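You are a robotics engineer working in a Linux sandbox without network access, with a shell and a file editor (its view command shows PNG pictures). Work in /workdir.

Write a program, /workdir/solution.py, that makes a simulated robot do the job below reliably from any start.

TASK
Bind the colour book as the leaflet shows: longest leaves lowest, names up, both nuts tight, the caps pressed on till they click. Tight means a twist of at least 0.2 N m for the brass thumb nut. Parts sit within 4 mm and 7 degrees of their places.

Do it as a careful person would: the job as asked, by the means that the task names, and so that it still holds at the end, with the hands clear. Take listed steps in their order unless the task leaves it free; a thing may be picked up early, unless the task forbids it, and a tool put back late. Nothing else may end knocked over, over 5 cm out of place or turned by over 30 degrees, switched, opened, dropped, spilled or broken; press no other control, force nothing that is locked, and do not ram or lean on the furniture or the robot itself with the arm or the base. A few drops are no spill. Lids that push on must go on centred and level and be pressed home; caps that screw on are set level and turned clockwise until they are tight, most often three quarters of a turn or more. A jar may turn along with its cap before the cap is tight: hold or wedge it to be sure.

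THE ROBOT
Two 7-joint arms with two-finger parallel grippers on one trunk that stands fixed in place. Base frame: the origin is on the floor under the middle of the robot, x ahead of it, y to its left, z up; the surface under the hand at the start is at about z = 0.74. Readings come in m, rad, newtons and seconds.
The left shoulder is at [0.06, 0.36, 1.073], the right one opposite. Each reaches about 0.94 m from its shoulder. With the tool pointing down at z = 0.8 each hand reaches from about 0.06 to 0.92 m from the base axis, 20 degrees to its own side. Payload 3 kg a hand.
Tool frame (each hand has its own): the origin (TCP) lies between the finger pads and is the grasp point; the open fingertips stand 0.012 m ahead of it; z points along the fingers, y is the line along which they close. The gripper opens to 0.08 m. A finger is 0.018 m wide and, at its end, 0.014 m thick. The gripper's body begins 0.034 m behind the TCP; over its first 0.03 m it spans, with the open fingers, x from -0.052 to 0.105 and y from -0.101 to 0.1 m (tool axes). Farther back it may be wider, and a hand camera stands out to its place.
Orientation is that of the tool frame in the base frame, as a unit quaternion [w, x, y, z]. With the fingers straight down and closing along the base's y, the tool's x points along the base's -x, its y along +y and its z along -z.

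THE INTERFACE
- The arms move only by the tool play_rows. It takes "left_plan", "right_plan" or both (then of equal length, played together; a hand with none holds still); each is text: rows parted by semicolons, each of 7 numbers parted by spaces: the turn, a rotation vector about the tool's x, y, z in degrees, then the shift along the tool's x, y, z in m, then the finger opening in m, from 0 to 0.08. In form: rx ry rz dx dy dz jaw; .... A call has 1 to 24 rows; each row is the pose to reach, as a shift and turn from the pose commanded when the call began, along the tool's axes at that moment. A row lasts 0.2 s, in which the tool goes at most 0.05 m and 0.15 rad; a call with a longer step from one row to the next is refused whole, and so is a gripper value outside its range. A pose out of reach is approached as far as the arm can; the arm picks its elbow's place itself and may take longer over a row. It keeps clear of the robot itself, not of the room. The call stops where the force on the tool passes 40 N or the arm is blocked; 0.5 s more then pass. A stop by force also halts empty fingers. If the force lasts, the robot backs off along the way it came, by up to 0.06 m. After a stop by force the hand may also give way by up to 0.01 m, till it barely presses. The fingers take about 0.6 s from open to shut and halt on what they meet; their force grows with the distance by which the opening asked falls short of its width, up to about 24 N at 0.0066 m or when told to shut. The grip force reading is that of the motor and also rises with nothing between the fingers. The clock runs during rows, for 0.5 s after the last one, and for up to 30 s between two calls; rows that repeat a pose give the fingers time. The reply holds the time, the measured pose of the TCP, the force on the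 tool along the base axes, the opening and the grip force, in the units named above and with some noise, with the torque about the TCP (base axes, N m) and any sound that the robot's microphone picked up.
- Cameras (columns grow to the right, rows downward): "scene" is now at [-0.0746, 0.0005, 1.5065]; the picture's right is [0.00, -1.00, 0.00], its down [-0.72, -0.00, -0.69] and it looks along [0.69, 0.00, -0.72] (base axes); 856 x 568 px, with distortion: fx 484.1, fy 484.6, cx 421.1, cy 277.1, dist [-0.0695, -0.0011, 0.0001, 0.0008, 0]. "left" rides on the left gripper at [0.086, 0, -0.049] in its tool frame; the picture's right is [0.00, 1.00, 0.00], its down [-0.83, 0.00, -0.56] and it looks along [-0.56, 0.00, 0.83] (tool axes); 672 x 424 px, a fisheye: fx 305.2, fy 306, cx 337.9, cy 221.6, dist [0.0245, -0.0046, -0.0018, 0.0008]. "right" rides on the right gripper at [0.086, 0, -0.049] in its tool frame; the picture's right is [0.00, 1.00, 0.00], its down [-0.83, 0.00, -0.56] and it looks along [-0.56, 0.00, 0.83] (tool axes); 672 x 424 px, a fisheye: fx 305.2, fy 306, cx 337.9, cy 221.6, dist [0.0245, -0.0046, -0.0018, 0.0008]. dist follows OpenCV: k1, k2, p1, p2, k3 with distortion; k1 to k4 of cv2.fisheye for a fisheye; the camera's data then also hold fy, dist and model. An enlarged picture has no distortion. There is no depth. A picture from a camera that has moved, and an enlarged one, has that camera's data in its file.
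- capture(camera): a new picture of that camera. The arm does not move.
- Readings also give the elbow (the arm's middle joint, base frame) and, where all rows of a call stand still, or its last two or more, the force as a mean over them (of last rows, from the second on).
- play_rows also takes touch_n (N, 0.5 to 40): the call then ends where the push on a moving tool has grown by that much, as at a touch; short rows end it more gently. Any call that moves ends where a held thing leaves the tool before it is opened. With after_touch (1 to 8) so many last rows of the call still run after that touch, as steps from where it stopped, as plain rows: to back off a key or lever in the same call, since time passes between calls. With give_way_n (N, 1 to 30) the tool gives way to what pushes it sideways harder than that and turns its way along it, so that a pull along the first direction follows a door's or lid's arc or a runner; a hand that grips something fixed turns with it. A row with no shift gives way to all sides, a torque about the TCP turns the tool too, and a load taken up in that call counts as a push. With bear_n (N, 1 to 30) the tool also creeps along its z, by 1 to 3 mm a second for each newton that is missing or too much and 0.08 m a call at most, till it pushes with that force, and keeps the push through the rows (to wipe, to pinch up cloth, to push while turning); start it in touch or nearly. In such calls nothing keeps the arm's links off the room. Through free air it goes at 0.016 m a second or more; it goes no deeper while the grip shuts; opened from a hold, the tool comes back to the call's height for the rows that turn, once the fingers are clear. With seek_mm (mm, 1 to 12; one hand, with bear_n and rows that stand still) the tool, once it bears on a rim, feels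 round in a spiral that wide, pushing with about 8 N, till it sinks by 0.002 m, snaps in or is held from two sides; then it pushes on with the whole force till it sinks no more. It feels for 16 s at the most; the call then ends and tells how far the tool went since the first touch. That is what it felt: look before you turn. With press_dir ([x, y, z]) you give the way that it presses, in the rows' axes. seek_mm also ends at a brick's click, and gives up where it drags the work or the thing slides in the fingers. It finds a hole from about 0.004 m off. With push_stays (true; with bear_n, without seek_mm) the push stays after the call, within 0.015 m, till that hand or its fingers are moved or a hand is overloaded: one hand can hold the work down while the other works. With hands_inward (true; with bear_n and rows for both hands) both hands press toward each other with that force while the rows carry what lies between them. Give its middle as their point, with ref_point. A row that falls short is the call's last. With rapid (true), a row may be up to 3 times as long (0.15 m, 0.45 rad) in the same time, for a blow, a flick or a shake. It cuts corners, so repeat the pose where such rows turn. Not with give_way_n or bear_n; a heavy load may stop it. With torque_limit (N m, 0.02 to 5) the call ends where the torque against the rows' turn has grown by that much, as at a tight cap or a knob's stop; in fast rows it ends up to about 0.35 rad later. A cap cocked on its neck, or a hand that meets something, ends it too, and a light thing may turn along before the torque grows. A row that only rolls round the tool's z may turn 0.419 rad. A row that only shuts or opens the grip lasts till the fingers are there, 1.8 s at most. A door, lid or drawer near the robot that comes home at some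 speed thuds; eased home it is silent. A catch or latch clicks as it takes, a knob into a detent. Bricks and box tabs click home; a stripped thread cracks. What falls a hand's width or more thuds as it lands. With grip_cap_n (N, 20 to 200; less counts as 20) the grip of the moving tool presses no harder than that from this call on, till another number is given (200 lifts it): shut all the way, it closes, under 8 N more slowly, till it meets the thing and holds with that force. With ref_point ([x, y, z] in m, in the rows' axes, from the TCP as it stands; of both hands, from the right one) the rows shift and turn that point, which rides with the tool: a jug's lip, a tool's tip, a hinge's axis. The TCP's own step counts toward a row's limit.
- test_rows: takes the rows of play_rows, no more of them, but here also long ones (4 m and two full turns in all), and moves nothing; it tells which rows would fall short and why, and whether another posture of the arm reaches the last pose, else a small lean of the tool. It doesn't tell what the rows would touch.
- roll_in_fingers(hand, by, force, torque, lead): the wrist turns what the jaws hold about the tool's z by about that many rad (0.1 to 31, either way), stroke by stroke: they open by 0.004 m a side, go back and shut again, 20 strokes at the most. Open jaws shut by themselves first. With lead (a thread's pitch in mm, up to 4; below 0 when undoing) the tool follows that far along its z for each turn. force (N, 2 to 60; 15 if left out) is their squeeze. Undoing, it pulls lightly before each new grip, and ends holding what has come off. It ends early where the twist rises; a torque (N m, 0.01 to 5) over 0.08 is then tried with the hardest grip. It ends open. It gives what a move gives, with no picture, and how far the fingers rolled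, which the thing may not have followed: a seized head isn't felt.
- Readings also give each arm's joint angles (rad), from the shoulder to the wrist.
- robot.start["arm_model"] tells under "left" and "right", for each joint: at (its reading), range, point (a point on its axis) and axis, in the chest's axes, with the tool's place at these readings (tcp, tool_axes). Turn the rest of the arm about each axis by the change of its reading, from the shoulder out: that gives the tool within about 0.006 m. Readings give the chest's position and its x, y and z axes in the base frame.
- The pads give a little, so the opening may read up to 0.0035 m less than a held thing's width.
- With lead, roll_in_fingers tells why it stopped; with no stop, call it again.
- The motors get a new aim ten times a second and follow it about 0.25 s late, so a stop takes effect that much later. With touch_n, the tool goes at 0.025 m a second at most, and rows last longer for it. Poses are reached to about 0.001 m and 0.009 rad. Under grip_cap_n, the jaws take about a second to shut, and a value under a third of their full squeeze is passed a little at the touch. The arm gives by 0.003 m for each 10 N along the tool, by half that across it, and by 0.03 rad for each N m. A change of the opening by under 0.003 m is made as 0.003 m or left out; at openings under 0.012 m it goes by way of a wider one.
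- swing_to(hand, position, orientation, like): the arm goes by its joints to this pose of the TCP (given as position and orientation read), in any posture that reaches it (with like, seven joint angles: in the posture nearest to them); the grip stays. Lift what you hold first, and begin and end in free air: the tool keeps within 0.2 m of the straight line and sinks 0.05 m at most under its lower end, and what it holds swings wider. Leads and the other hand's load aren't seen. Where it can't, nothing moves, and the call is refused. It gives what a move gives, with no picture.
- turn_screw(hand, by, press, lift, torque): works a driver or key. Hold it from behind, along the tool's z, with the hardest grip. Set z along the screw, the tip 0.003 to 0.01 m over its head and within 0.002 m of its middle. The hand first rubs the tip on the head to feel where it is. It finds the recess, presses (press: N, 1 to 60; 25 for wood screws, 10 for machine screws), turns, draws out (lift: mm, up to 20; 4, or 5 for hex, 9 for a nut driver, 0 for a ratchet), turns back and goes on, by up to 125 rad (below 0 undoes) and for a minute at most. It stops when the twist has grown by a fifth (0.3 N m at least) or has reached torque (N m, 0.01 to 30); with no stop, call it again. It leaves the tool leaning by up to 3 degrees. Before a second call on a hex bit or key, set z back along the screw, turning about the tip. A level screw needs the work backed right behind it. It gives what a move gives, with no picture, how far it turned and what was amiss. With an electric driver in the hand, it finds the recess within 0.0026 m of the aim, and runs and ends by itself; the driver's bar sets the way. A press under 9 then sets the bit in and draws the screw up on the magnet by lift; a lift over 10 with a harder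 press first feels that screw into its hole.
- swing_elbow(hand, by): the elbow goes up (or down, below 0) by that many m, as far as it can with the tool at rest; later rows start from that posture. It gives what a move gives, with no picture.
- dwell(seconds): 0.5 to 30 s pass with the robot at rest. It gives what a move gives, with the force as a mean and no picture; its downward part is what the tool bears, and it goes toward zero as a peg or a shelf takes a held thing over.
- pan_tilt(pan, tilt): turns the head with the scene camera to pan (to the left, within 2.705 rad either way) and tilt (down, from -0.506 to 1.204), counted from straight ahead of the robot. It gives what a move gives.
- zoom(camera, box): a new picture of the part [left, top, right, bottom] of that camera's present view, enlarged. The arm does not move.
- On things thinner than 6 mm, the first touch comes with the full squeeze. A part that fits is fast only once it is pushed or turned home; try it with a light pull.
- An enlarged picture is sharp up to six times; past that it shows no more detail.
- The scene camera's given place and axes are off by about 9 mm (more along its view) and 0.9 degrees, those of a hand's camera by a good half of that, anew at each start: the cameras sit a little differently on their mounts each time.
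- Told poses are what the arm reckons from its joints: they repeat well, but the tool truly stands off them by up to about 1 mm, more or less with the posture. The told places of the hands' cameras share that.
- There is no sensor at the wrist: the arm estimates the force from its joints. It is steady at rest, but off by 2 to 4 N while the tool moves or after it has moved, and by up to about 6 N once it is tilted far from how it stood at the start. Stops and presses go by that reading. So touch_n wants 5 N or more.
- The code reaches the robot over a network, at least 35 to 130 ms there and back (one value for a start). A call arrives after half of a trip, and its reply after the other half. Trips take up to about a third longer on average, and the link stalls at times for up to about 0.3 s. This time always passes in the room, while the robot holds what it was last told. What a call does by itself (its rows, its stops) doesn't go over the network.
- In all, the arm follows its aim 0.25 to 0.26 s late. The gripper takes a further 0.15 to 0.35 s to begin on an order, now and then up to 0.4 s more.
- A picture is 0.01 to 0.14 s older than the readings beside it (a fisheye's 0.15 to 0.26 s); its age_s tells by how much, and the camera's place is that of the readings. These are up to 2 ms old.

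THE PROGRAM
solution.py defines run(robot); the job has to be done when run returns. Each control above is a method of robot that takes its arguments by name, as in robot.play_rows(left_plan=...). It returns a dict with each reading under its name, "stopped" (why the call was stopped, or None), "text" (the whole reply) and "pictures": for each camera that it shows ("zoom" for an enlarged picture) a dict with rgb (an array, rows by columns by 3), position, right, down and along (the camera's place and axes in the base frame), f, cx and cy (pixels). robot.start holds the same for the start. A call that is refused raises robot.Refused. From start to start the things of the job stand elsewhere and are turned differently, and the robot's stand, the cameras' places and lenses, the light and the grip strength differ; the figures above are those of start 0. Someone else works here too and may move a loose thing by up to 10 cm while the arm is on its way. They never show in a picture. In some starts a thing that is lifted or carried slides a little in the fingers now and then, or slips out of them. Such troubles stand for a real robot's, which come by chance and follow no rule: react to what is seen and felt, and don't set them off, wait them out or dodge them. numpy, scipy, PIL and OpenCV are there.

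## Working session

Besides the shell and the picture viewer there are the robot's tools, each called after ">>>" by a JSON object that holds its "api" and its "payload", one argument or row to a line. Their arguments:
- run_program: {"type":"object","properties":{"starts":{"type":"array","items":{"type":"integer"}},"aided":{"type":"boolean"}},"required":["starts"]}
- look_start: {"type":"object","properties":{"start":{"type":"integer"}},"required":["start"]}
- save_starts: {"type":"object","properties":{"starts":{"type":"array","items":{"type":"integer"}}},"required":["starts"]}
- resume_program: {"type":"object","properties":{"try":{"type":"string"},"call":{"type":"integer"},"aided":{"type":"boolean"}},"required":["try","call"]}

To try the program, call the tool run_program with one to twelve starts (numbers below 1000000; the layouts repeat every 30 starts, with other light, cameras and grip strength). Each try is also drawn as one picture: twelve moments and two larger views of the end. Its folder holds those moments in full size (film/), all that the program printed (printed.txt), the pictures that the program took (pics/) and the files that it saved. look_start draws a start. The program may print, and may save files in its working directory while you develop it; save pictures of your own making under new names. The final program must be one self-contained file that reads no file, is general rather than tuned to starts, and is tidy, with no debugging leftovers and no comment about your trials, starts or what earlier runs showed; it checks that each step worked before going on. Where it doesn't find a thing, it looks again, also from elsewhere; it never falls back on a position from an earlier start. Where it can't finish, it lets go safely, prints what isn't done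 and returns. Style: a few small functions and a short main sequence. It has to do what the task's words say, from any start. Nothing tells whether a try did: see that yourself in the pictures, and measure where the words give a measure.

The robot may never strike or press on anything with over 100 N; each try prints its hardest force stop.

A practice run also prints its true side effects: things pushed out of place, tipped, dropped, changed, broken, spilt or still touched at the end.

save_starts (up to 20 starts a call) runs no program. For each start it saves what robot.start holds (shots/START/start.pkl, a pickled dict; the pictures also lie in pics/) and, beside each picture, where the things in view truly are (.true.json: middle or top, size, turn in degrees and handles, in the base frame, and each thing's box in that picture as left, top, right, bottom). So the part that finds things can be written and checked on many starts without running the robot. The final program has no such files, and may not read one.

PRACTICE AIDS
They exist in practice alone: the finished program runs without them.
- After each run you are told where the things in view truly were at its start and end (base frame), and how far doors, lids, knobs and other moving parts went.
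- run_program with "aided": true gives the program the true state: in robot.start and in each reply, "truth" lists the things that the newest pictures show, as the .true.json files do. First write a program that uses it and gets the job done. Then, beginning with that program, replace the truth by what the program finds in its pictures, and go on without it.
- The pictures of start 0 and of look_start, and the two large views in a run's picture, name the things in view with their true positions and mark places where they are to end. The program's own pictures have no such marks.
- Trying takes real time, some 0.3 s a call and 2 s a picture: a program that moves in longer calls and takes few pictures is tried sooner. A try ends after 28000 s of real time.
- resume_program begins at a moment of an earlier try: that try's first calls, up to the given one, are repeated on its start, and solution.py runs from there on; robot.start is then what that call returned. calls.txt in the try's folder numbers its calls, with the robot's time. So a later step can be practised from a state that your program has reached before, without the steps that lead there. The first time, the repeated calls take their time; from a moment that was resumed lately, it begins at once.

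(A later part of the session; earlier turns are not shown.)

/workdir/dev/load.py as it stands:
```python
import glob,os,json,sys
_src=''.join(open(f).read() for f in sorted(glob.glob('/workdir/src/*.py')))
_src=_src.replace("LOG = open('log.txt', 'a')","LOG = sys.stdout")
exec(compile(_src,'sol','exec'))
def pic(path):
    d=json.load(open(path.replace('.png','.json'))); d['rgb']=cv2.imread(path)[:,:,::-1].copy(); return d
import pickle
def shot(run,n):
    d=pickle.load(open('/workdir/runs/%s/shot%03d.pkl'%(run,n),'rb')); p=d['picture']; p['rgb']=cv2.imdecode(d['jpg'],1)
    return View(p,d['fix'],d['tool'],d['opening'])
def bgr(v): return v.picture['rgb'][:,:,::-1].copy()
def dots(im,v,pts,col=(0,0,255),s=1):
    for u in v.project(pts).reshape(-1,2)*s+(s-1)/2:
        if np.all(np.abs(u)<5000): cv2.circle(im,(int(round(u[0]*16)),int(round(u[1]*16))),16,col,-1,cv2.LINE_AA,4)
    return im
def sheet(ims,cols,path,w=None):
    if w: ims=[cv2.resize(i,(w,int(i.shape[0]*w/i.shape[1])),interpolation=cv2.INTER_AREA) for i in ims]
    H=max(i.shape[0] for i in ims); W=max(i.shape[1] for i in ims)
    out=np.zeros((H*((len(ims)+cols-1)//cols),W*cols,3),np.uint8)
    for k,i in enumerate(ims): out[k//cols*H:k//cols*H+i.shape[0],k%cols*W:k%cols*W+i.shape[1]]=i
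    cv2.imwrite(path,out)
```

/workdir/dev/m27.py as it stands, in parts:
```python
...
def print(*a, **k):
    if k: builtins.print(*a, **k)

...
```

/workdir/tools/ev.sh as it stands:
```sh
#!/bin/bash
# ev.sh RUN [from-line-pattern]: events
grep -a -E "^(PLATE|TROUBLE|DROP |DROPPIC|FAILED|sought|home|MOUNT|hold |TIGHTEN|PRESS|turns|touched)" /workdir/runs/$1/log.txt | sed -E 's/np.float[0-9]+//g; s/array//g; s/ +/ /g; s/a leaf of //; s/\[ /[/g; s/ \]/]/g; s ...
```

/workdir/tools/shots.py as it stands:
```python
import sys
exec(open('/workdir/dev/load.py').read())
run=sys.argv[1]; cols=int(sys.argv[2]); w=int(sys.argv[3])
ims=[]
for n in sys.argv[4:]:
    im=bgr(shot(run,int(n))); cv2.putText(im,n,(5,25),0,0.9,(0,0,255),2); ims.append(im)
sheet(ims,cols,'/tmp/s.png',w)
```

```bash
cd /workdir && for r in runs/063_* runs/062_* runs/061_*; do echo $r; grep -a -B1 "   on post" $r/log.txt | grep -a -v '^--' | paste - - | sed -E 's/ +/ /g' | cut -c1-150; done
```

```text
runs/063_start33
fit_part cap [ 0.7821 -0.1095 0.8142] tilt 0 to 0 score 0.76	 on post [ 0.3027 -4.5348 4.1966]
fit_part cap [ 0.7825 -0.1095 0.8156] tilt 0 to 0 score 0.78	 on post [ 0.0281 -1.336 5.6307]
fit_part cap [ 0.7839 -0.0569 0.8124] tilt 0 to 0 score 0.75	 on post [-0.1959 4.4064 2.4089]
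fit_part cap [ 0.7848 -0.0571 0.8163] tilt 0 to 0 score 0.78	 on post [-0.0048 0.0755 6.3264]
runs/063_start36
fit_part cap [ 0.7823 -0.0057 0.8159] tilt 0 to 0 score 0.78	 on post [-0.001 0.06 5.9443]
fit_part cap [0.7825 0.0419 0.8163] tilt 0 to 0 score 0.77	 on post [ 0.0014 -0.1236 6.3418]
runs/063_start38
fit_part cap [ 0.7813 -0.0551 0.8163] tilt 0 to 0 score 0.77	 on post [0.0126 0.3968 6.2861]
fit_part cap [ 0.7813 -0.0072 0.8154] tilt 0 to 0 score 0.75	 on post [-0.0002 -0.0128 5.4394]
runs/063_start39
fit_part cap [0.783 0.0469 0.81 ] tilt 0 to 0 score 0.40	 on post None
fit_part cap [0.7832 0.0467 0.8107] tilt 0 to 0 score 0.36	 on post None
fit_part cap [0.7814 0.0469 0.8162] tilt 0 to 0 score 0.77	 on post [ 0.0015 -0.0987 6.1504]
fit_part cap [0.7815 0.0952 0.8163] tilt 0 to 0 score 0.78	 on post [-0.0042 0.3149 6.3208]
runs/063_start40
fit_part cap [ 0.7831 -0.0481 0.8088] tilt 0 to 0 score 0.30	 on post None
fit_part cap [ 0.7824 -0.0532 0.8161] tilt 0 to 0 score 0.77	 on post [0.0161 0.1976 6.1386]
fit_part cap [ 0.7824 -0.0054 0.8168] tilt 0 to 0 score 0.77	 on post [0.0135 0.1879 6.7662]
runs/063_start44
fit_part cap [ 0.7813 -0.0037 0.8156] tilt 0 to 0 score 0.77	 on post [-0.0046 0.1288 5.5647]
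fit_part cap [0.7812 0.044 0.8155] tilt 0 to 0 score 0.77	 on post [ 0.0151 -0.3677 5.4791]
runs/063_start45
fit_part cap [ 0.7813 -0.053 0.8165] tilt 0 to 0 score 0.77	 on post [0.0029 0.0665 6.4699]
fit_part cap [ 0.7816 -0.0051 0.8174] tilt 0 to 0 score 0.77	 on post [-0.0002 -0.004 7.3748]
runs/063_start46
fit_part cap [ 0.7825 -0.0045 0.8163] tilt 0 to 0 score 0.75	 on post [0.0252 0.3545 6.3349]
fit_part cap [0.7828 0.0436 0.8159] tilt 0 to 0 score 0.76	 on post [0.0428 0.6027 5.8621]
runs/062_start37
fit_part cap [ 0.7827 -0.0547 0.8152] tilt 0 to 0 score 0.76	 on post [-0.0304 0.336 5.1537]
fit_part cap [ 0.7832 -0.0067 0.8151] tilt 0 to 0 score 0.75	 on post [-0.0377 0.497 5.1179]
runs/062_start40
runs/062_start41
fit_part cap [ 0.7812 -0.004 0.8153] tilt 0 to 0 score 0.77	 on post [ 0.0005 -0.1679 5.3251]
fit_part cap [0.7825 0.0429 0.8142] tilt 0 to 0 score 0.78	 on post [0.0068 0.1565 4.2116]
runs/062_start43
fit_part cap [ 0.7824 -0.0038 0.814 ] tilt 0 to 0 score 0.75	 on post [0.0174 0.3547 3.9618]
fit_part cap [0.7825 0.0437 0.8153] tilt 0 to 0 score 0.75	 on post [-0.005 -0.0931 5.3282]
runs/061_start18
fit_part nut [0.7829 0.072 0.8186] tilt 0 to 0 score 0.76	 on post [-0.0025 -0.0655 6.1095]
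fit_part nut [0.7801 0.1729 0.8102] tilt 0 to 0 score 0.30	 on post None
fit_part nut [0.7805 0.1669 0.8178] tilt 0 to 0 score 0.77	 on post [ 0.0015 -0.0516 5.3076]
fit_part nut [0.78 0.1677 0.8112] tilt 0 to 0 score 0.77	 on post [ 0.0204 -0.5695 -1.2893]
fit_part nut [0.7833 0.0716 0.8122] tilt 0 to 0 score 0.78	 on post [ 0.0017 0.0428 -0.2933]
fit_part cap [0.7807 0.0904 0.8103] tilt 0 to 0 score 0.43	 on post None
fit_part cap [0.7834 0.0955 0.816 ] tilt 0 to 0 score 0.79	 on post [-0.0036 -0.1006 6.0117]
fit_part cap [0.7797 0.1461 0.8078] tilt 0 to 0 score 0.43	 on post None
fit_part cap [0.7803 0.1461 0.8096] tilt 0 to 0 score 0.43	 on post None
fit_part cap [0.7805 0.1435 0.8143] tilt 0 to 0 score 0.77	 on post [-0.046 1.1218 4.2959]
runs/061_start2
fit_part nut [0.8314 0.022 0.8192] tilt 0 to 0 score 0.78	 on post [ 0.0022 -0.1702 6.6859]
fit_part nut [0.8328 0.1189 0.8178] tilt 0 to 0 score 0.78	 on post [-0.0014 -0.1462 5.3459]
fit_part nut [0.8322 0.1188 0.8113] tilt 0 to 0 score 0.78	 on post [ 0.002 -0.2458 -1.1904]
fit_part nut [0.8298 0.0192 0.8137] tilt 0 to 0 score 0.77	 on post [ 0.0054 -0.3157 1.2144]
fit_part cap [0.8312 0.0405 0.8084] tilt 0 to 0 score 0.38	 on post None
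fit_part cap [0.8312 0.0443 0.8156] tilt 0 to 0 score 0.77	 on post [0.0016 0.1059 5.5796]
fit_part cap [0.8319 0.0961 0.8102] tilt 0 to 0 score 0.42	 on post None
fit_part cap [0.8305 0.0913 0.8157] tilt 0 to 0 score 0.68	 on post [-0.1758 -0.1917 5.6798]
```

```bash
cd /workdir && sed -n 741,756p runs/063_start33/log.txt | cut -c1-260; sed -n 824,840p runs/063_start33/log.txt | cut -c1-260; python3 tools/shots.py 063_start33 3 500 131 132 134 144 145 147
```

```text
  shot 131
fit_part cap [ 0.7555 -0.1065  0.8344] tilt 0 to 82 score 0.44
contrast 0.92
fit_board [ 0.7816 -0.0809  0.7611] 0.49 96 0.98
   in hand [-0.6188 -2.3791  0.    ]
    r 4 err [0.4 0.3 0.3] 0.1 -0.0 at [ 0.7844 -0.1022  0.8412] 0 25 -0.2 f [-1.  -0.5 -0.8] w 0.0128 32.8 j [ 0.3  0.8  0.   1.6 -0.4  0.4 -2.4] 952.4   
    r 8 err [ 1.  -0.6 -0.2] 0.1 0.1 at [ 0.785  -0.1031  0.8332] 0 25 -0.2 f [3.9 0.1 0.1] w 0.0128 33.1 j [ 0.3  0.8  0.   1.6 -0.4  0.4 -2.4] 954.6 {'touch_n': 7}  
   sunk [-0.9739  0.5525  3.7139]
    r 2 err [ 0.2 -0.7 -0.3] 0.0 0.1 at [ 0.7842 -0.1032  0.8331] 0 25 0.3 f [ 0.2 -0.4 -0.6] w 0.021 0.5 j [ 0.3  0.8  0.   1.6 -0.4  0.3 -2.4] 955.9   
    r 4 err [ 0.5 -0.1 -0.1] -0.1 0.1 at [ 0.7845 -0.1026  0.8533] 0 25 0.3 f [-0.2  0.9 -1.8] w 0.021 0.1 j [ 0.3  0.8  0.   1.6 -0.4  0.4 -2.4] 957.3   
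    r 4 err [ 0.3 -0.3 -0.2] -0.1 0.0 at [ 0.7842 -0.1052  0.8539] 0 22 -0.1 f [ 0.8 -0.2 -1.6] w 0.0349 0.0 j [ 0.3  0.8  0.1  1.5 -0.4  0.5 -2.5] 958.6   
  shot 132
fit_part cap [ 0.7821 -0.1095  0.8142] tilt 0 to 0 score 0.76
   on post [ 0.3027 -4.5348  4.1966]
TROUBLE a cap does not go on its post
    r 5 err [-0.2  0.   0. ] 0.1 -0.0 at [ 0.784  -0.1052  0.93  ] 0 22 -0.2 f [-0.8 -0.2 -0.6] w 0.0349 0.2 j [ 0.2  0.7  0.1  1.6 -0.4  0.6 -2.5] 960.5   
  shot 144
fit_part cap [ 0.7569 -0.0621  0.8343] tilt 0 to 134 score 0.46
contrast 0.94
fit_board [ 0.7835 -0.0853  0.7609] -1.39 96 1.0
   in hand [-0.9672 -1.9416  0.    ]
    r 4 err [ 0.9 -0.  -0.4] 0.1 -0.1 at [ 0.7849 -0.0594  0.8401] -1 33 0.1 f [-0.9  0.5 -1.4] w 0.0132 32.8 j [ 0.5  0.9 -0.2  1.5 -0.5  0.2 -2.2] 1039.4   
    r 4 err [-0.3  0.2  0.3] 0.1 -0.1 at [ 0.7837 -0.0592  0.8408] -1 33 0.1 f [-0.9 -0.3 -0.7] w 0.0132 33.3 j [ 0.5  0.9 -0.2  1.6 -0.5  0.2 -2.2] 1040.8   
    r 8 err [0.6 0.2 1.1] -0.2 0.3 at [ 0.7846 -0.0592  0.8341] -2 33 -0.0 f [ 3.4  0.4 -0.4] w 0.0132 32.5 j [ 0.6  0.9 -0.2  1.5 -0.5  0.2 -2.2] 1043.0 {'touch_n': 7}  
   sunk [-0.5514 -0.19    2.4388]
    r 2 err [-0.1 -0.6  0.1] -0.2 0.3 at [ 0.7839 -0.06    0.8331] -2 33 -0.0 f [-0.6 -0.2 -0.4] w 0.0212 0.6 j [ 0.6  0.9 -0.2  1.5 -0.5  0.2 -2.2] 1044.3   
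    r 4 err [-0.5 -0.2  0.4] -0.4 0.3 at [ 0.7835 -0.0596  0.8534] -2 33 -0.1 f [-1.  -0.2 -2.7] w 0.0212 0.0 j [ 0.5  0.8 -0.2  1.6 -0.5  0.2 -2.2] 1045.7   
    r 5 err [ 0.1  0.1 -0.4] -0.2 0.0 at [ 0.7862 -0.0613  0.8535] -2 22 -0.3 f [-1.2  0.7 -0.9] w 0.0353 0.1 j [ 0.4  0.9  0.   1.4 -0.3  0.5 -2.4] 1047.2   
  shot 145
fit_part cap [ 0.7839 -0.0569  0.8124] tilt 0 to 0 score 0.75
   on post [-0.1959  4.4064  2.4089]
TROUBLE a cap does not go on its post
    r 5 err [-0.2 -0.6  0.5] 0.0 0.0 at [ 0.786  -0.0619  0.9305] -2 22 -0.3 f [-0.1 -0.1 -2.9] w 0.0353 0.1 j [ 0.4  0.7  0.   1.5 -0.3  0.6 -2.5] 1049.1   
```

View /tmp/s.png

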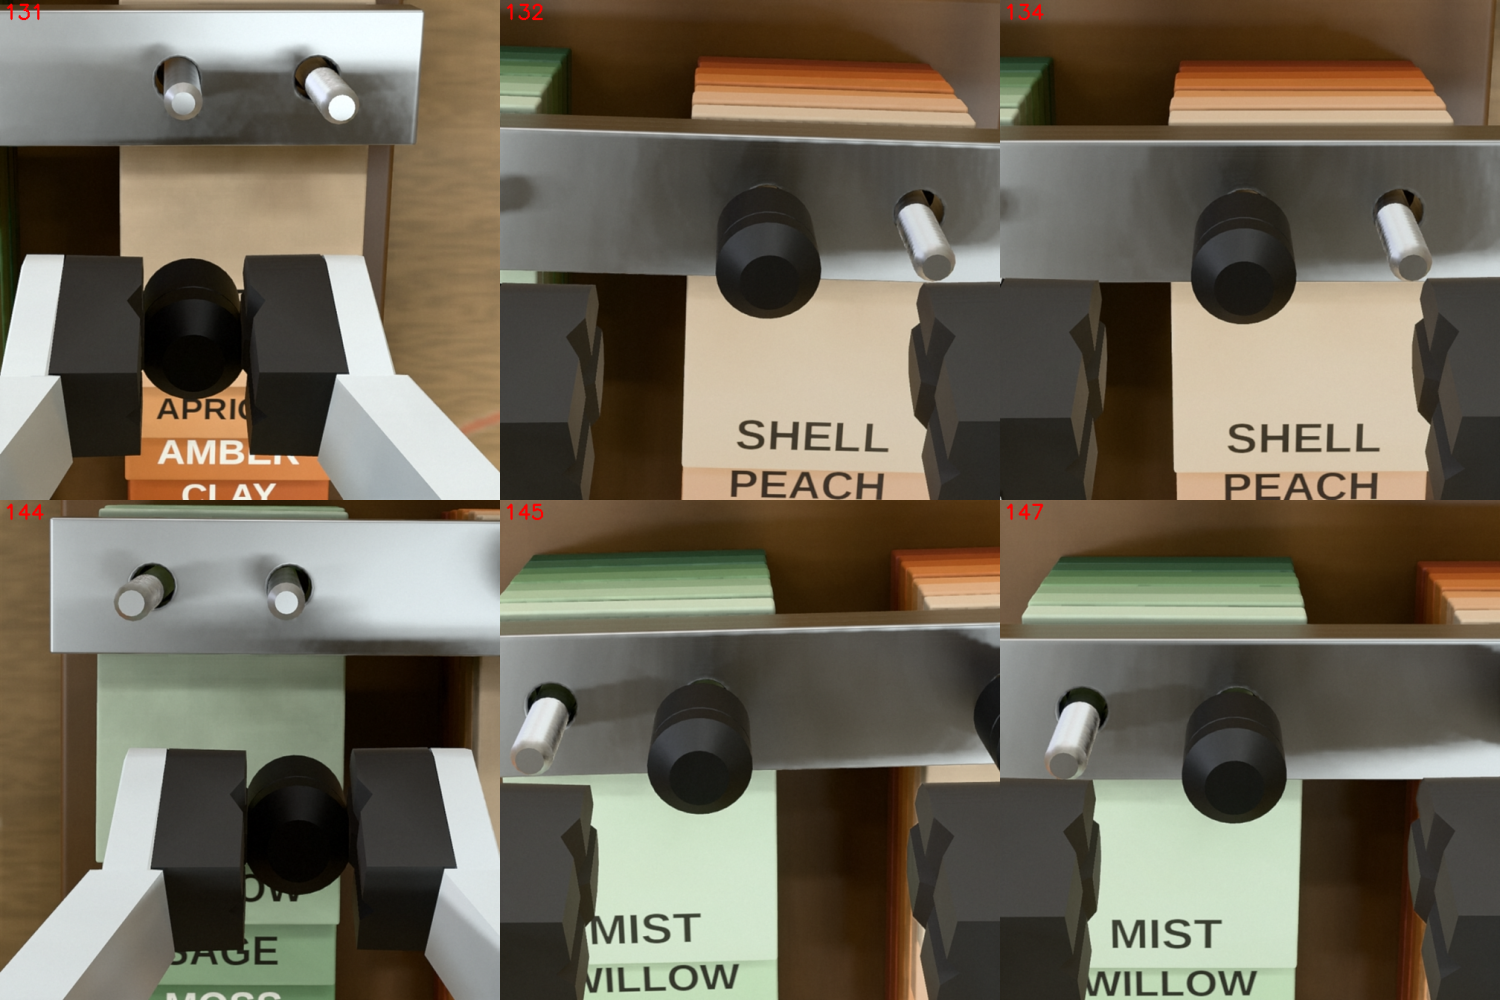

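```bash
cd /workdir && grep -a -n "TROUBLE" runs/063_start39/log.txt; n=$(grep -a -n "does not get to" runs/063_start39/log.txt | head -1 | cut -d: -f1); sed -n "$((n-16)),$((n+32))p" runs/063_start39/log.txt | cut -c1-230
```

```text
623:TROUBLE a cap is no longer where it was
681:TROUBLE the right hand does not get to [0.754 0.047 0.848]
    r 4 err [0.  0.2 0.4] 0.0 0.0 at [ 0.8287 -0.2243  0.8704] -233 -15 -0.1 f [ 0.   1.2 -1.4] w 0.0395 0.0 j [ 0.6  1.  -0.6  1.2  0.3  0.9  1. ] 770.9   
    r 17 err [ 0.1 -0.3  0. ] -0.2 -0.1 at [ 0.7472 -0.3083  0.8701] -133 13 -0.3 f [ 0.1  1.  -1. ] w 0.0285 0.0 j [ 0.4  0.8 -0.3  1.4  0.1  1.1 -0.8] 774.9   
    r 17 err [-0.   0.1 -0.5] -0.1 0.2 at [ 0.6654 -0.3915  0.8695] -32 42 -0.1 f [ 0.7  3.9 -2.4] w 0.0285 0.1 j [ 0.7  0.6 -0.9  2.1 -1.8 -0.1 -0.7] 778.8   
    r 5 err [-0.1 -0.1 -0.5] -0.1 0.2 at [ 0.6653 -0.3917  0.7915] -32 42 -0.1 f [ 0.9  2.6 -0.9] w 0.0285 0.1 j [ 0.5  0.7 -0.6  2.  -2.1  0.1 -0.4] 780.4   
  shot 116
fit_part cap [ 0.6679 -0.3937  0.7485] tilt 2 to 137 score 0.69
    r 4 err [ 0.2  0.4 -0.1] 0.0 0.2 at [ 0.6658 -0.3918  0.7799] -32 42 -0.0 f [ 2.3  4.1 -0.1] w 0.0285 0.0 j [ 0.4  0.7 -0.5  2.  -2.1  0.1 -0.3] 782.0   
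    r 5 err [ 0.3  0.  -0.3] -0.2 -0.1 at [ 0.6659 -0.3922  0.7617] -32 42 0.3 f [ 0.9  3.5 -1.7] w 0.0285 0.0 j [ 0.4  0.8 -0.5  1.9 -2.2  0.1 -0.3] 783.7 {'touch_n': 8}  
    r 2 err [ 0.2  0.  -0.2] -0.2 -0.1 at [ 0.6658 -0.3922  0.7618] -32 42 0.3 f [ 0.8  3.6 -1.5] w 0.0132 24.3 j [ 0.4  0.8 -0.5  1.9 -2.2  0.1 -0.3] 785.1   
    r 4 err [-0.3 -0.4 -0.2] -0.2 -0.1 at [ 0.6653 -0.3926  0.7918] -32 42 0.3 f [ 0.4  2.7 -1.5] w 0.0132 24.0 j [ 0.5  0.7 -0.6  2.  -2.1  0.1 -0.4] 786.4   
skim 0.0232 0.5623
    r 4 err [-0.2 -0.2  0.1] -0.1 -0.1 at [ 0.6653 -0.3925  0.792 ] -32 42 0.3 f [ 0.2  2.4 -1.4] w 0.0132 24.0 j [ 0.5  0.7 -0.6  2.  -2.1  0.1 -0.4] 787.8   
    r 10 err [-0.6  0.3 -0.3] 0.2 -0.4 at [ 0.7507 -0.1186  0.7916] 1 42 0.1 f [ 0.6  2.9 -2.1] w 0.0132 24.5 j [ 0.9  1.2 -0.9  1.4 -1.7 -0.4 -0.6] 790.4   
    r 5 err [-0.7  0.2  0.3] 0.0 0.1 at [ 0.75   -0.1184  0.8584] 1 42 0.1 f [ 0.4  2.4 -2. ] w 0.0132 23.7 j [ 0.9  1.1 -1.   1.4 -1.9 -0.5 -0.3] 791.9   
   SHORT ['right hand out of reach, approached as far as the arm can: row 3 (row 3: joint 5, 6 at its end (1 is at the shoulder); short by 0.03 m and 0.0 rad)']
    r 7 err [ -2.5 -92.4   5.7] 0.2 -0.4 at [ 0.7519 -0.0453  0.8538] 1 42 0.1 f [ 0.9  3.  -0.4] w 0.0132 24.4 j [ 0.8  1.2 -0.7  0.8 -2.8 -0.6  0.5] 794.0  out of reach 
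TROUBLE the right hand does not get to [0.754 0.047 0.848]
    r 12 err [-0.1  0.5 -0.7] -0.1 0.3 at [ 0.6657 -0.3917  0.8693] -32 42 0.7 f [ 0.6  2.5 -1.1] w 0.0132 24.5 j [ 0.8  0.8 -0.9  1.9 -2.4 -0.2  0.1] 796.9   
    r 5 err [0.6 0.1 0.2] 0.2 0.3 at [ 0.6664 -0.3921  0.782 ] -32 42 0.4 f [ 0.4  3.3 -1. ] w 0.0132 24.3 j [ 0.6  0.8 -0.7  1.9 -2.4 -0.   0.1] 798.4   
    r 8 err [-0.3 -0.3 -0.2] 0.2 0.3 at [ 0.6655 -0.3925  0.7621] -32 42 0.4 f [-0.6  2.9 -1.3] w 0.0132 24.0 j [ 0.6  0.9 -0.7  1.8 -2.5  0.   0.2] 800.6 {'touch_n': 7}  
    r 2 err [-0.5  0.4  0. ] -0.2 -0.1 at [ 0.6653 -0.3918  0.7623] -32 42 0.2 f [ 1.4  2.1 -1.4] w 0.0202 0.1 j [ 0.6  0.9 -0.7  1.8 -2.4 -0.   0.2] 801.9   
    r 7 err [0.  0.1 0. ] 0.0 0.0 at [ 0.6653 -0.3917  0.93  ] -32 42 0.2 f [ 0.8  3.4 -2.5] w 0.0202 0.1 j [ 0.9  0.7 -1.1  1.9 -2.4 -0.3  0.1] 803.9   
   SHORT ['right hand out of reach, approached as far as the arm can: row 3 (row 3: joint 5, 6 at its end (1 is at the shoulder); short by 0.008 m and 0.052 rad)']
    r 8 err [ 25.6  40.2 -29.1] 4.5 19.0 at [ 0.6456 -0.4198  0.9509] -36 29 0.3 f [-0.1  2.3 -1.3] w 0.0202 0.1 j [ 0.6  0.6 -0.8  1.7 -2.9 -0.6  0.4] 805.1  out of reach 
   swing [ 0.6198 -0.4598  0.9805] [-40.0362  10.0184  -0.0135] [-0.112, 0.11, -0.051, 2.225, -0.138, 0.661, -2.499] 809.8 None
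MOUNT cap [ 0.     -0.024   0.0545] [ 0.7519 -0.0453  0.7605]
    l 13 err [-0.8 -0.1 -1.6] 0.0 0.4 at [0.7461 0.0734 0.8684] 0 28 0.4 f [-1.4 -0.2 -1.1] w 0.0345 0.0 j [ 0.3  0.7  0.1  1.7 -0.8  0.4 -2.1] 812.9   
    l 4 err [-0.1  0.7 -0.8] -0.1 0.1 at [0.7468 0.0742 0.8332] 0 28 -0.1 f [-0.1  0.2  0.2] w 0.0345 0.0 j [ 0.3  0.8  0.1  1.7 -0.8  0.3 -2.1] 814.2   
  shot 117
contrast 0.89
fit_board [0.783  0.0708 0.761 ] 0.32 96 0.98
    l 4 err [-0.5  0.  -0.3] 0.1 -0.0 at [0.7463 0.0742 0.8547] 0 28 -0.1 f [ 0.4  0.6 -0.8] w 0.0345 0.1 j [ 0.3  0.7  0.1  1.7 -0.8  0.3 -2.1] 816.2   
    l 5 err [ 0.1  0.6 -0.1] -0.1 -0.2 at [0.7853 0.0474 0.8539] 0 22 0.1 f [ 0.   0.4 -0.4] w 0.0345 0.1 j [ 0.2  0.9  0.2  1.4 -0.6  0.6 -2.3] 817.8   
  shot 118
fit_part cap [0.7832 0.0467 0.8107] tilt 0 to 0 score 0.36
   on post None
    l 5 err [-0.2 -0.1 -0.3] 0.0 0.0 at [0.7851 0.0473 0.9297] 0 22 0.1 f [ 0.2  0.  -1.2] w 0.0345 0.0 j [ 0.2  0.8  0.3  1.4 -0.6  0.7 -2.4] 819.6   
    l 14 err [0.4 0.  0.3] -0.1 0.2 at [0.6204 0.46   0.9803] 40 10 -0.1 f [ 1.2 -0.4 -0.6] w 0.0345 0.0 j [-0.3  0.1  0.1  2.2 -0.2  0.7 -2.5] 823.0   
    r 10 err [-0.3 -0.3 -0.8] -0.0 -0.1 at [ 0.5885 -0.1776  0.9002] 0 28 -0.1 f [ 0.6  2.1 -1.8] w 0.08 0.0 j [ 0.3  0.2 -0.1  2.4 -1.1  0.1 -1.9] 825.5   
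  shot 119
    r 8 err [ 0.3 -0.4 -0.2] -0.1 -0.1 at [ 0.7891 -0.1777  0.9008] 0 28 0.0 f [ 0.5  2.4 -1.1] w 0.08 0.0 j [ 0.   0.7  0.2  1.7 -0.7  0.4 -2.4] 827.7   
  shot 120
    r 8 err [0.3 0.  0.2] 0.0 0.0 at [ 0.7891 -0.3573  0.9012] 0 28 0.0 f [ 0.3  1.6 -1. ] w 0.08 0.1 j [-0.3  0.6  0.3  1.8 -0.6  0.2 -2.7] 829.9   
  shot 121
    r 8 err [ 0.1 -0.1 -0.1] 0.0 0.0 at [ 0.5889 -0.3574  0.9009] 0 28 0.0 f [ 1.2  1.1 -1.2] w 0.08 0.0 j [-0.2  0.2  0.   2.5 -0.8 -0.1 -2.5] 832.1   
  shot 122
likely nut 1.65(0.783,-0.209) 1.40(0.766,-0.134) 0.81(1.021,-0.376) 0.79(0.970,-0.300) 0.66(0.994,-0.423) 0.40(1.018,0.003) 0.39(0.994,-0.554)
likely cap 2.09(0.671,-0.389) 1.87(0.860,-0.262) 0.96(0.985,-0.286) 0.57(0.505,-0.151) 0.52(0.999,-0.032) 0.44(0.501,-0.295) 0.36(0.990,-0.556)
    r 5 err [0.4 0.5 0.2] 0.2 -0.1 at [ 0.6365 -0.3861  0.834 ] -3 30 -0.0 f [-1.   3.4 -1.6] w 0.04 0.0 j [ 0.2  0.5 -0.4  2.3 -0.8 -0.3 -2.3] 834.3   
```

```bash
cd /workdir && tools/ev.sh 063_start40 | sed -n '/MOUNT/,$p'; n=$(grep -a -n "not to be made out" runs/063_start33/log.txt | head -1 | cut -d: -f1); sed -n "$((n-24)),$((n+12))p" runs/063_start33/log.txt | cut -c1-200
```

```text
MOUNT nut [0. -0.048 0.056] None
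hold right nut [0.575 -0.375 0.759] 2.1 0 [10. 25. 0.] 0.237 [-0.004 0. 0.008]
TROUBLE a part slipped out of the fingers
MOUNT nut [0. -0.048 0.056] [0.780 -0.264 0.760]
hold right nut [0.628 -0.445 0.753] 51.0 0 [-96. -25. 0.] None [-0. 0. 0.008]
hold right nut [0.786 -0.303 0.759] 3.2 0 [-125. 25. 0.] 0.138 [-0.004 0. 0.008]
TROUBLE a part slipped out of the fingers
MOUNT nut [0. -0.048 0.056] [0.786 -0.306 0.760]
hold right nut [0.787 -0.308 0.759] 2.5 0 [-88. 25. 0.] 0.136 [-0.004 -0. 0.008]
MOUNT nut [0. 0.048 0.056] None
hold right nut [0.807 -0.259 0.754] 149.2 0 [-119. -25. 0.] None [0.001 0. 0.011]
hold left nut [0.671 -0.161 0.762] 54.3 0 [111. -20. 0.] None [0. 0. 0.008]
hold right nut [0.661 -0.161 0.758] 3.0 3 [20. 25. 0.] 0.136 [-0.004 0. 0.008]
MOUNT cap [0. -0.024 0.054] None
hold right cap [0.744 -0.373 0.757] 1.5 0 [-42. 25. 0.] 0.136 [-0.007 0. 0.011]
TROUBLE a part slipped out of the fingers
MOUNT cap [0. -0.024 0.054] [0.745 -0.375 0.760]
hold right cap [0.688 -0.362 0.757] 1.3 0 [-29. 25. 0.] 0.183 [-0.007 0. 0.011]
PRESS right
MOUNT cap [0. 0.024 0.054] None
hold right cap [0.765 -0.389 0.757] 142.8 1 [-29. 47. 0.] None [-0.001 -0. 0.011]
hold left cap [0.667 -0.161 0.756] 59.9 0 [107. -15. 0.] None [-0. 0. 0.009]
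hold right cap [0.660 -0.160 0.756] 4.1 3 [-156. 25. 0.] 0.147 [-0.007 0. 0.011]
PRESS right
   seated [0.0094 0.2798 0.3978 0.5929 0.4128 0.0882] [1.   1.   0.92 0.91 0.75]
PLATE a leaf of 111 mm [0.    0.036 0.02 ] None
grip left [-0.0885  0.     -0.008 ] 25 0.0 0
    l 7 err [-0.2  0.3 -0.2] -0.3 0.1 at [0.7597 0.0508 0.8408] 0 25 -0.0 f [ 1.1 -0.9  1.1] w 0.059 0.1 j [ 0.8  0.9 -0.4  1.6  0.2  0.3 -2.8] 282.7   
    l 5 err [ 0.3 -0.2 -0.2] 0.3 0.1 at [0.7602 0.0503 0.7949] 0 25 -0.0 f [ 0.6 -1.   1.4] w 0.059 0.1 j [ 0.8  1.  -0.4  1.5  0.3  0.3 -2.8] 284.3   
  shot 47
pick 0.111 [0.8439 0.0495 0.762 ] -0.08247170558667649
    l 4 err [-0.6 -0.5  0.2] 0.2 0.2 at [0.7575 0.0492 0.784 ] 0 25 -0.0 f [0.1 0.3 1.1] w 0.059 0.1 j [ 0.8  1.  -0.4  1.5  0.3  0.3 -2.8] 285.7   
    l 4 err [-0.4  0.1 -0.1] -0.1 -0.2 at [0.7577 0.0498 0.7697] 0 25 0.0 f [ 0.3 -1.5  1.2] w 0.059 0.0 j [ 0.8  1.  -0.4  1.5  0.3  0.3 -2.8] 287.2 {'touch_n': 10}  
    l 2 err [-0.4  0.1 -0.2] -0.1 -0.2 at [0.7577 0.0498 0.7696] 0 25 0.0 f [ 0.3 -1.3  1.3] w 0.0451 33.0 j [ 0.8  1.  -0.4  1.5  0.3  0.3 -2.8] 289.1   
skim 0.0276 0.612
    l 4 err [0.  0.3 0. ] -0.1 -0.2 at [0.7581 0.05   0.7959] 0 25 0.0 f [ 0.7 -1.6  0. ] w 0.0451 32.6 j [ 0.8  1.  -0.4  1.6  0.3  0.3 -2.8] 290.4   
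    l 8 err [-0.2  0.1  0.2] 0.1 -0.1 at [0.5617 0.0505 0.7961] 0 25 0.0 f [ 0.7 -1.2  0.7] w 0.0451 33.6 j [ 1.1  0.6 -0.5  2.3  0.3 -0.  -2.6] 292.6   
    l 6 err [-0.1 -0.   0.1] 0.1 -0.1 at [ 0.5615 -0.0437  0.796 ] 0 25 0.0 f [ 0.6 -0.4  1.1] w 0.0451 32.6 j [ 1.3  0.8 -0.6  2.   0.3  0.1 -2.5] 294.3   
    l 6 err [-0.   0.3  0.3] 0.1 -0.1 at [ 0.6671 -0.0436  0.8387] 0 25 0.0 f [-0.9 -1.5  0.1] w 0.0451 33.3 j [ 1.1  0.8 -0.6  1.7  0.3  0.3 -2.6] 296.1   
    l 4 err [-0.2  0.2  0.3] 0.1 -0.1 at [ 0.6669 -0.0437  0.8387] 0 25 0.0 f [-0.8 -1.5  0.2] w 0.0451 33.7 j [ 1.1  0.8 -0.6  1.7  0.3  0.3 -2.6] 297.4   
  shot 48
   in hand [-0.0002  0.3222 -0.1058  0.5258  0.0927  0.0292] [1. 1. 1. 1. 1.]
    l 4 err [ 0.6 -0.5  0.5] 0.1 -0.1 at [ 0.6597 -0.0444  0.8389] 0 25 0.0 f [ 0.4 -1.2  1.3] w 0.0451 32.9 j [ 1.1  0.8 -0.6  1.8  0.3  0.3 -2.6] 298.9   
  shot 49
   in hand [-0.0279  0.1013 -0.0905  0.4884  0.2056 -0.1106] [1. 1. 1. 1. 1.]
    l 4 err [-0.2 -0.5 -0.5] 0.1 -0.1 at [ 0.6509 -0.0444  0.8379] 0 25 0.0 f [ 0.8 -0.6  0.2] w 0.0451 32.6 j [ 1.2  0.8 -0.6  1.8  0.3  0.3 -2.6] 300.4   
  shot 50
   in hand [-0.0103  0.1502 -0.0869  0.615   0.0944  0.1254] [1. 1. 1. 1. 1.]
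TROUBLE a leaf of 111 mm and its posts are not to be made out
    l 4 err [ 0.  -0.3  0.1] 0.0 0.0 at [ 0.6509 -0.0447  0.8701] 0 25 0.0 f [ 0.9 -1.1  1.6] w 0.0451 32.4 j [ 1.2  0.8 -0.6  1.8  0.3  0.4 -2.6] 301.9   
    l 7 err [ 0.2 -0.2 -0.1] 0.0 0.0 at [0.7579 0.0496 0.8699] 0 25 0.0 f [-1.2 -0.7 -0.6] w 0.0451 32.5 j [ 0.9  0.8 -0.5  1.6  0.3  0.4 -2.8] 303.8   
    l 5 err [ 0.8 -0.2 -0.1] 0.0 0.0 at [0.7585 0.0496 0.7895] 0 25 0.0 f [ 2.  -1.2  0.9] w 0.0451 32.2 j [ 0.8  1.  -0.4  1.5  0.3  0.3 -2.8] 305.4   
    l 8 err [0.2 0.1 0.4] 0.0 0.0 at [0.7579 0.0499 0.7705] 0 25 0.0 f [ 0.5 -0.3  0.8] w 0.0451 33.2 j [ 0.8  1.  -0.4  1.5  0.4  0.3 -2.8] 307.6 {'touch_n': 7}  
    l 2 err [0.2 0.1 0.3] 0.0 0.0 at [0.7579 0.0499 0.7704] 0 25 0.0 f [ 0.5 -0.3  0.9] w 0.0521 0.1 j [ 0.8  1.  -0.4  1.5  0.4  0.3 -2.8] 308.7   
    l 7 err [-0.1 -0.2  0.2] 0.0 0.0 at [0.7578 0.0497 0.9302] 0 25 0.0 f [ 2.2  0.4 -0.2] w 0.0521 0.1 j [ 0.9  0.7 -0.5  1.6  0.3  0.5 -2.8] 310.7   
    l 13 err [0.4 0.6 0.2] -0.2 0.2 at [0.6204 0.4606 0.9802] 40 10 0.1 f [ 1.4 -1.3  0. ] w 0.0521 0.1 j [ 0.9  0.2 -1.   2.2  0.2  0.7 -2.7] 313.8   
   swing [0.6199 0.4601 0.9803] [40.0211  9.8329 -0.162 ] [-0.105, 0.112, -0.059, 2.224, -0.126, 0.66, -2.512] 316.2 None
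PLATE a leaf of 111 mm [0.    0.036 0.02 ] [ 0.6509 -0.0444  0.7605]
    r 13 err [-1.6  0.2 -1.5] 0.1 0.0 at [ 0.7414 -0.0826  0.8685] 0 28 -0.1 f [-0.7 -0.5 -0.2] w 0.0521 0.2 j [ 0.4  0.7  0.   1.7 -0.6  0.3 -2.2] 319.3   
    r 4 err [-1.5 -0.2 -1.8] 0.1 0.0 at [ 0.7415 -0.083   0.8372] 0 28 -0.2 f [-1.2  0.7  0.2] w 0.0521 0.1 j [ 0.4  0.8 -0.   1.7 -0.7  0.3 -2.2] 320.7   
  shot 51
```

```bash
cd /workdir && n=$(grep -a -n "not to be made out" runs/063_start33/log.txt | head -1 | cut -d: -f1); sed -n "$((n+12)),$((n+70))p" runs/063_start33/log.txt | grep -a -v "^    [lr] " | cut -c1-200; grep -a -h "^grip" runs/06[123]*/log.txt | awk '{print $3,$4}' | sort | uniq -c | sort -k2 | head -40; python3 tools/shots.py 063_start33 3 500 48 49 50
```

```text
  shot 51
contrast 0.79
fit_board [ 0.7817 -0.0808  0.761 ] 0.34 192 0.93
  shot 52
   seated [ 0.0051  0.4102 -0.1297 -0.3792 -0.1496 -4.7969] [1.   0.85 1.   0.72 0.72]
  shot 53
sight [ 0.6509 -0.0444  0.7605] (np.float64(1.0), array([0.7009, 0.0497, 0.7615]), array([ 0.2, -0.1, -0.8])) (np.float64(0.76), array([0.5099, 0.0044, 0.775 ]), array([109.2,  20.7,   2.5])) (np.floa
  shot 54
sight [ 0.6317 -0.0817  0.761 ] (np.float64(1.0), array([0.7001, 0.0499, 0.7605]), array([ 0.3,  0.1, -0.5])) (np.float64(0.76), array([ 0.6668, -0.1171,  0.7926]), array([-176.3,   12. ,  -23.6]))
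  shot 55
sight [0.631  0.0383 0.761 ] (np.float64(1.0), array([0.7024, 0.0507, 0.765 ]), array([-0.1, -2.9,  0.4])) (np.float64(0.92), array([ 0.7691, -0.0339,  0.8019]), array([-0.4,  0.2, 13.4])) (np.float64
  shot 56
sight [ 0.7276 -0.0336  0.8021] (np.float64(1.0), array([0.8446, 0.0504, 0.7615]), array([ 0.6,  1. , -0.1])) (np.float64(0.88), array([ 0.7802, -0.1082,  0.797 ]), array([-0.6,  2.8, 12.6])) (np.floa
  shot 57
sight [ 0.7517 -0.081   0.761 ] (np.float64(1.0), array([0.8444, 0.0507, 0.7598]), array([ 0.6,  0.6, -0.2])) (np.float64(0.94), array([ 0.7826, -0.1156,  0.7831]), array([0.4, 0.8, 7.5])) (np.float64
  shot 58
sight [0.8029 0.0503 0.7602] (np.float64(1.0), array([0.846 , 0.051 , 0.7631]), array([-0.2, -1.2,  0.4])) (np.float64(1.0), array([0.8459, 0.051 , 0.7633]), array([-0.2, -1.4,  0.7]))
sought a leaf of 111 mm [0.846  0.051  0.7631] [-0.2 -1.2  0.4] True 0.10501206
grip left [-0.0825  0.     -0.008 ] 25 0.0 0
  shot 59
pick 0.111 [0.8441 0.0497 0.7626] -0.09487740579146572
skim 0.0238 0.6157
  shot 60
   in hand [-0.185   1.5185 -0.1528  0.3019 -0.0987  0.1066] [1. 1. 1. 1. 1.]
contrast 0.89
fit_board [ 0.7814 -0.0801  0.7613] 0.18 96 0.95
  shot 61
   in hand [-0.0898  0.2648  0.0377 -0.3305 -0.0286 -0.1525] [1.   0.96 1.   1.   1.  ]
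  shot 62
   seated [-0.0162  0.1286 -0.036   0.3604 -0.3948  0.5364] [0.91 1.   1.   0.72 0.88]
PLATE a leaf of 111 mm [ 0.    -0.036  0.02 ] None
     20 [ 0.
     28 [-0.024 0.
     15 [-0.0315 0.
     28 [-0.039 0.
     14 [-0.0465 0.
     82 [-0.05 0.
     14 [-0.0615 0.
      2 [-0.062 0.
     14 [-0.0825 0.
      1 [-0.0885 0.
```

View /tmp/s.png

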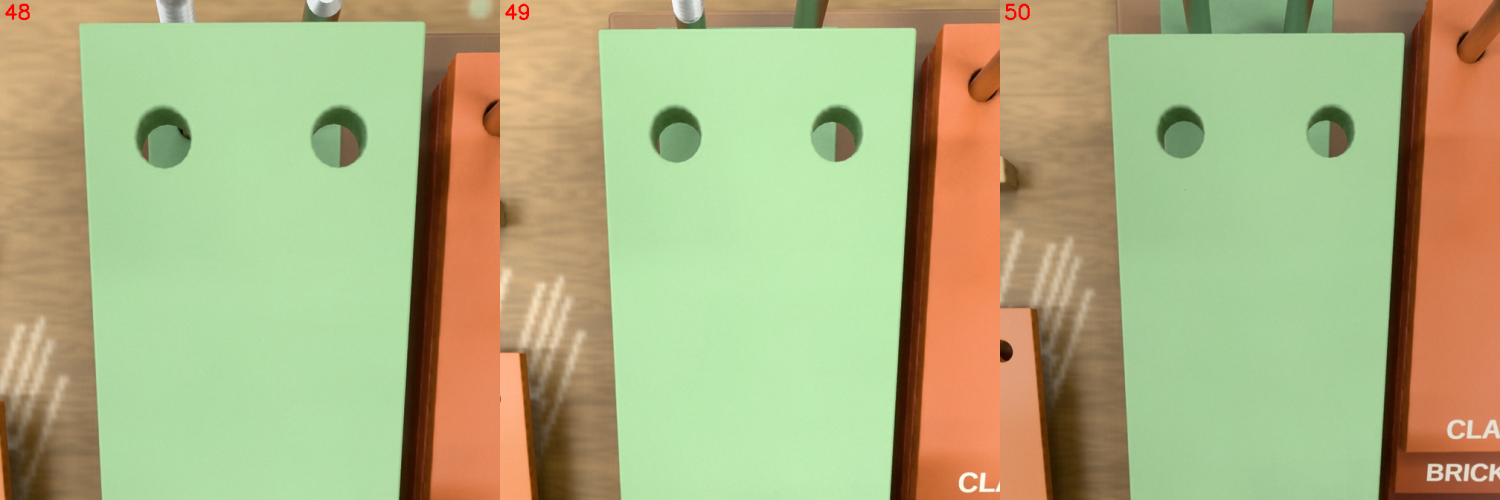

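```bash
cd /workdir && grep -a "^grip" runs/06[123]*/log.txt | sed -E 's/ +/ /g' | awk '{print $1,$2,$3,$(NF-2),$(NF-1),$NF}' | grep -E "\-0\.0(8|7|6)| 33 | 40 | 42 " | sort | uniq -c | head -60; grep -a -h -m1 "^fit_board" runs/06[123]*/log.txt
```

```text
      1 runs/061_start18/log.txt:grip left [-0.0825 25 0.0 0
      1 runs/061_start18/log.txt:grip right [-0.0615 40 0.0 -0.0045
      1 runs/061_start2/log.txt:grip left [-0.0825 25 0.0 0
      1 runs/061_start2/log.txt:grip right [-0.0615 40 0.0 -0.0056
      2 runs/061_start2/log.txt:grip right [-0.062 25 0.0 0
      1 runs/062_start37/log.txt:grip left [-0.0825 25 0.0 0
      1 runs/062_start37/log.txt:grip right [-0.0615 40 0.0 -0.0052
      1 runs/062_start40/log.txt:grip left [-0.0825 25 0.0 0
      1 runs/062_start40/log.txt:grip right [-0.0615 40 0.0 -0.0059
      1 runs/062_start41/log.txt:grip left [-0.0825 25 0.0 0
      1 runs/062_start41/log.txt:grip right [-0.0615 40 0.0 -0.0058
      1 runs/062_start43/log.txt:grip left [-0.0825 25 0.0 0
      1 runs/062_start43/log.txt:grip right [-0.0615 40 0.0 -0.0053
      1 runs/063_start33/log.txt:grip left [-0.0825 25 0.0 0
      1 runs/063_start33/log.txt:grip left [-0.0885 25 0.0 0
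      1 runs/063_start33/log.txt:grip right [-0.0615 40 0.0 -0.0037
      1 runs/063_start36/log.txt:grip left [-0.0825 25 0.0 0
      1 runs/063_start36/log.txt:grip right [-0.0615 40 0.0 -0.0055
      1 runs/063_start38/log.txt:grip left [-0.0825 25 0.0 0
      1 runs/063_start38/log.txt:grip right [-0.0615 40 0.0 -0.0048
      1 runs/063_start39/log.txt:grip left [-0.0825 25 0.0 0
      1 runs/063_start39/log.txt:grip right [-0.0615 40 0.0 -0.0054
      1 runs/063_start40/log.txt:grip left [-0.0825 25 0.0 0
      1 runs/063_start40/log.txt:grip right [-0.0615 40 0.0 -0.0053
      1 runs/063_start44/log.txt:grip left [-0.0825 25 0.0 0
      1 runs/063_start44/log.txt:grip right [-0.0615 40 0.0 -0.0056
      1 runs/063_start45/log.txt:grip left [-0.0825 25 0.0 0
      1 runs/063_start45/log.txt:grip right [-0.0615 40 0.0 -0.0065
      1 runs/063_start46/log.txt:grip left [-0.0825 25 0.0 0
      1 runs/063_start46/log.txt:grip right [-0.0615 40 0.0 -0.006
fit_board [0.78   0.1198 0.76  ] 0.08 192 0.94
fit_board [0.8319 0.0711 0.7601] 0.13 192 0.92
fit_board [ 0.7819 -0.0307  0.7594] -0.17 192 0.92
fit_board [ 0.7815 -0.0304  0.7604] -0.02 192 0.94
fit_board [0.782  0.0195 0.7603] 0.11 192 0.95
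fit_board [0.7813 0.019  0.7605] -0.04 192 0.92
fit_board [ 0.7811 -0.0805  0.7604] -0.06 192 0.93
fit_board [0.7804 0.0197 0.7595] 0.07 192 0.93
fit_board [ 0.7808 -0.0303  0.7601] -0.05 192 0.91
fit_board [0.7827 0.0703 0.7608] 0.24 192 0.94
fit_board [ 0.7812 -0.0309  0.7608] -0.09 192 0.93
fit_board [0.7813 0.0193 0.7608] 0.01 192 0.96
fit_board [ 0.7817 -0.0305  0.7612] 0.02 192 0.83
fit_board [0.7813 0.0197 0.7609] -0.1 192 0.94
```

```bash
cd /workdir && cat dev/load.py; for s in shots/*; do python3 - $s <<'E'
import json,sys,glob
f=glob.glob(sys.argv[1]+'/pics/*scene*.true.json')
if f:
    d=json.load(open(f[0]))
    d=d if isinstance(d,list) else d.get('things',d)
    print(sys.argv[1], [(t.get('name'),t.get('middle') or t.get('top')) for t in d if 'board' in str(t.get('name'))][:2])
E
done | sort -V
```

```text
import glob,os,json,sys
_src=''.join(open(f).read() for f in sorted(glob.glob('/workdir/src/*.py')))
_src=_src.replace("LOG = open('log.txt', 'a')","LOG = sys.stdout")
exec(compile(_src,'sol','exec'))
def pic(path):
    d=json.load(open(path.replace('.png','.json'))); d['rgb']=cv2.imread(path)[:,:,::-1].copy(); return d
import pickle
def shot(run,n):
    d=pickle.load(open('/workdir/runs/%s/shot%03d.pkl'%(run,n),'rb')); p=d['picture']; p['rgb']=cv2.imdecode(d['jpg'],1)
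    return View(p,d['fix'],d['tool'],d['opening'])
def bgr(v): return v.picture['rgb'][:,:,::-1].copy()
def dots(im,v,pts,col=(0,0,255),s=1):
    for u in v.project(pts).reshape(-1,2)*s+(s-1)/2:
        if np.all(np.abs(u)<5000): cv2.circle(im,(int(round(u[0]*16)),int(round(u[1]*16))),16,col,-1,cv2.LINE_AA,4)
    return im
def sheet(ims,cols,path,w=None):
    if w: ims=[cv2.resize(i,(w,int(i.shape[0]*w/i.shape[1])),interpolation=cv2.INTER_AREA) for i in ims]
    H=max(i.shape[0] for i in ims); W=max(i.shape[1] for i in ims)
    out=np.zeros((H*((len(ims)+cols-1)//cols),W*cols,3),np.uint8)
    for k,i in enumerate(ims): out[k//cols*H:k//cols*H+i.shape[0],k%cols*W:k%cols*W+i.shape[1]]=i
    cv2.imwrite(path,out)
shots/0 []
shots/1 []
shots/2 []
shots/3 []
shots/4 []
shots/5 []
shots/6 []
shots/7 []
shots/8 []
shots/9 []
shots/10 []
shots/11 []
shots/12 []
shots/13 []
shots/14 []
shots/15 []
shots/16 []
shots/17 []
shots/18 []
shots/19 []
```

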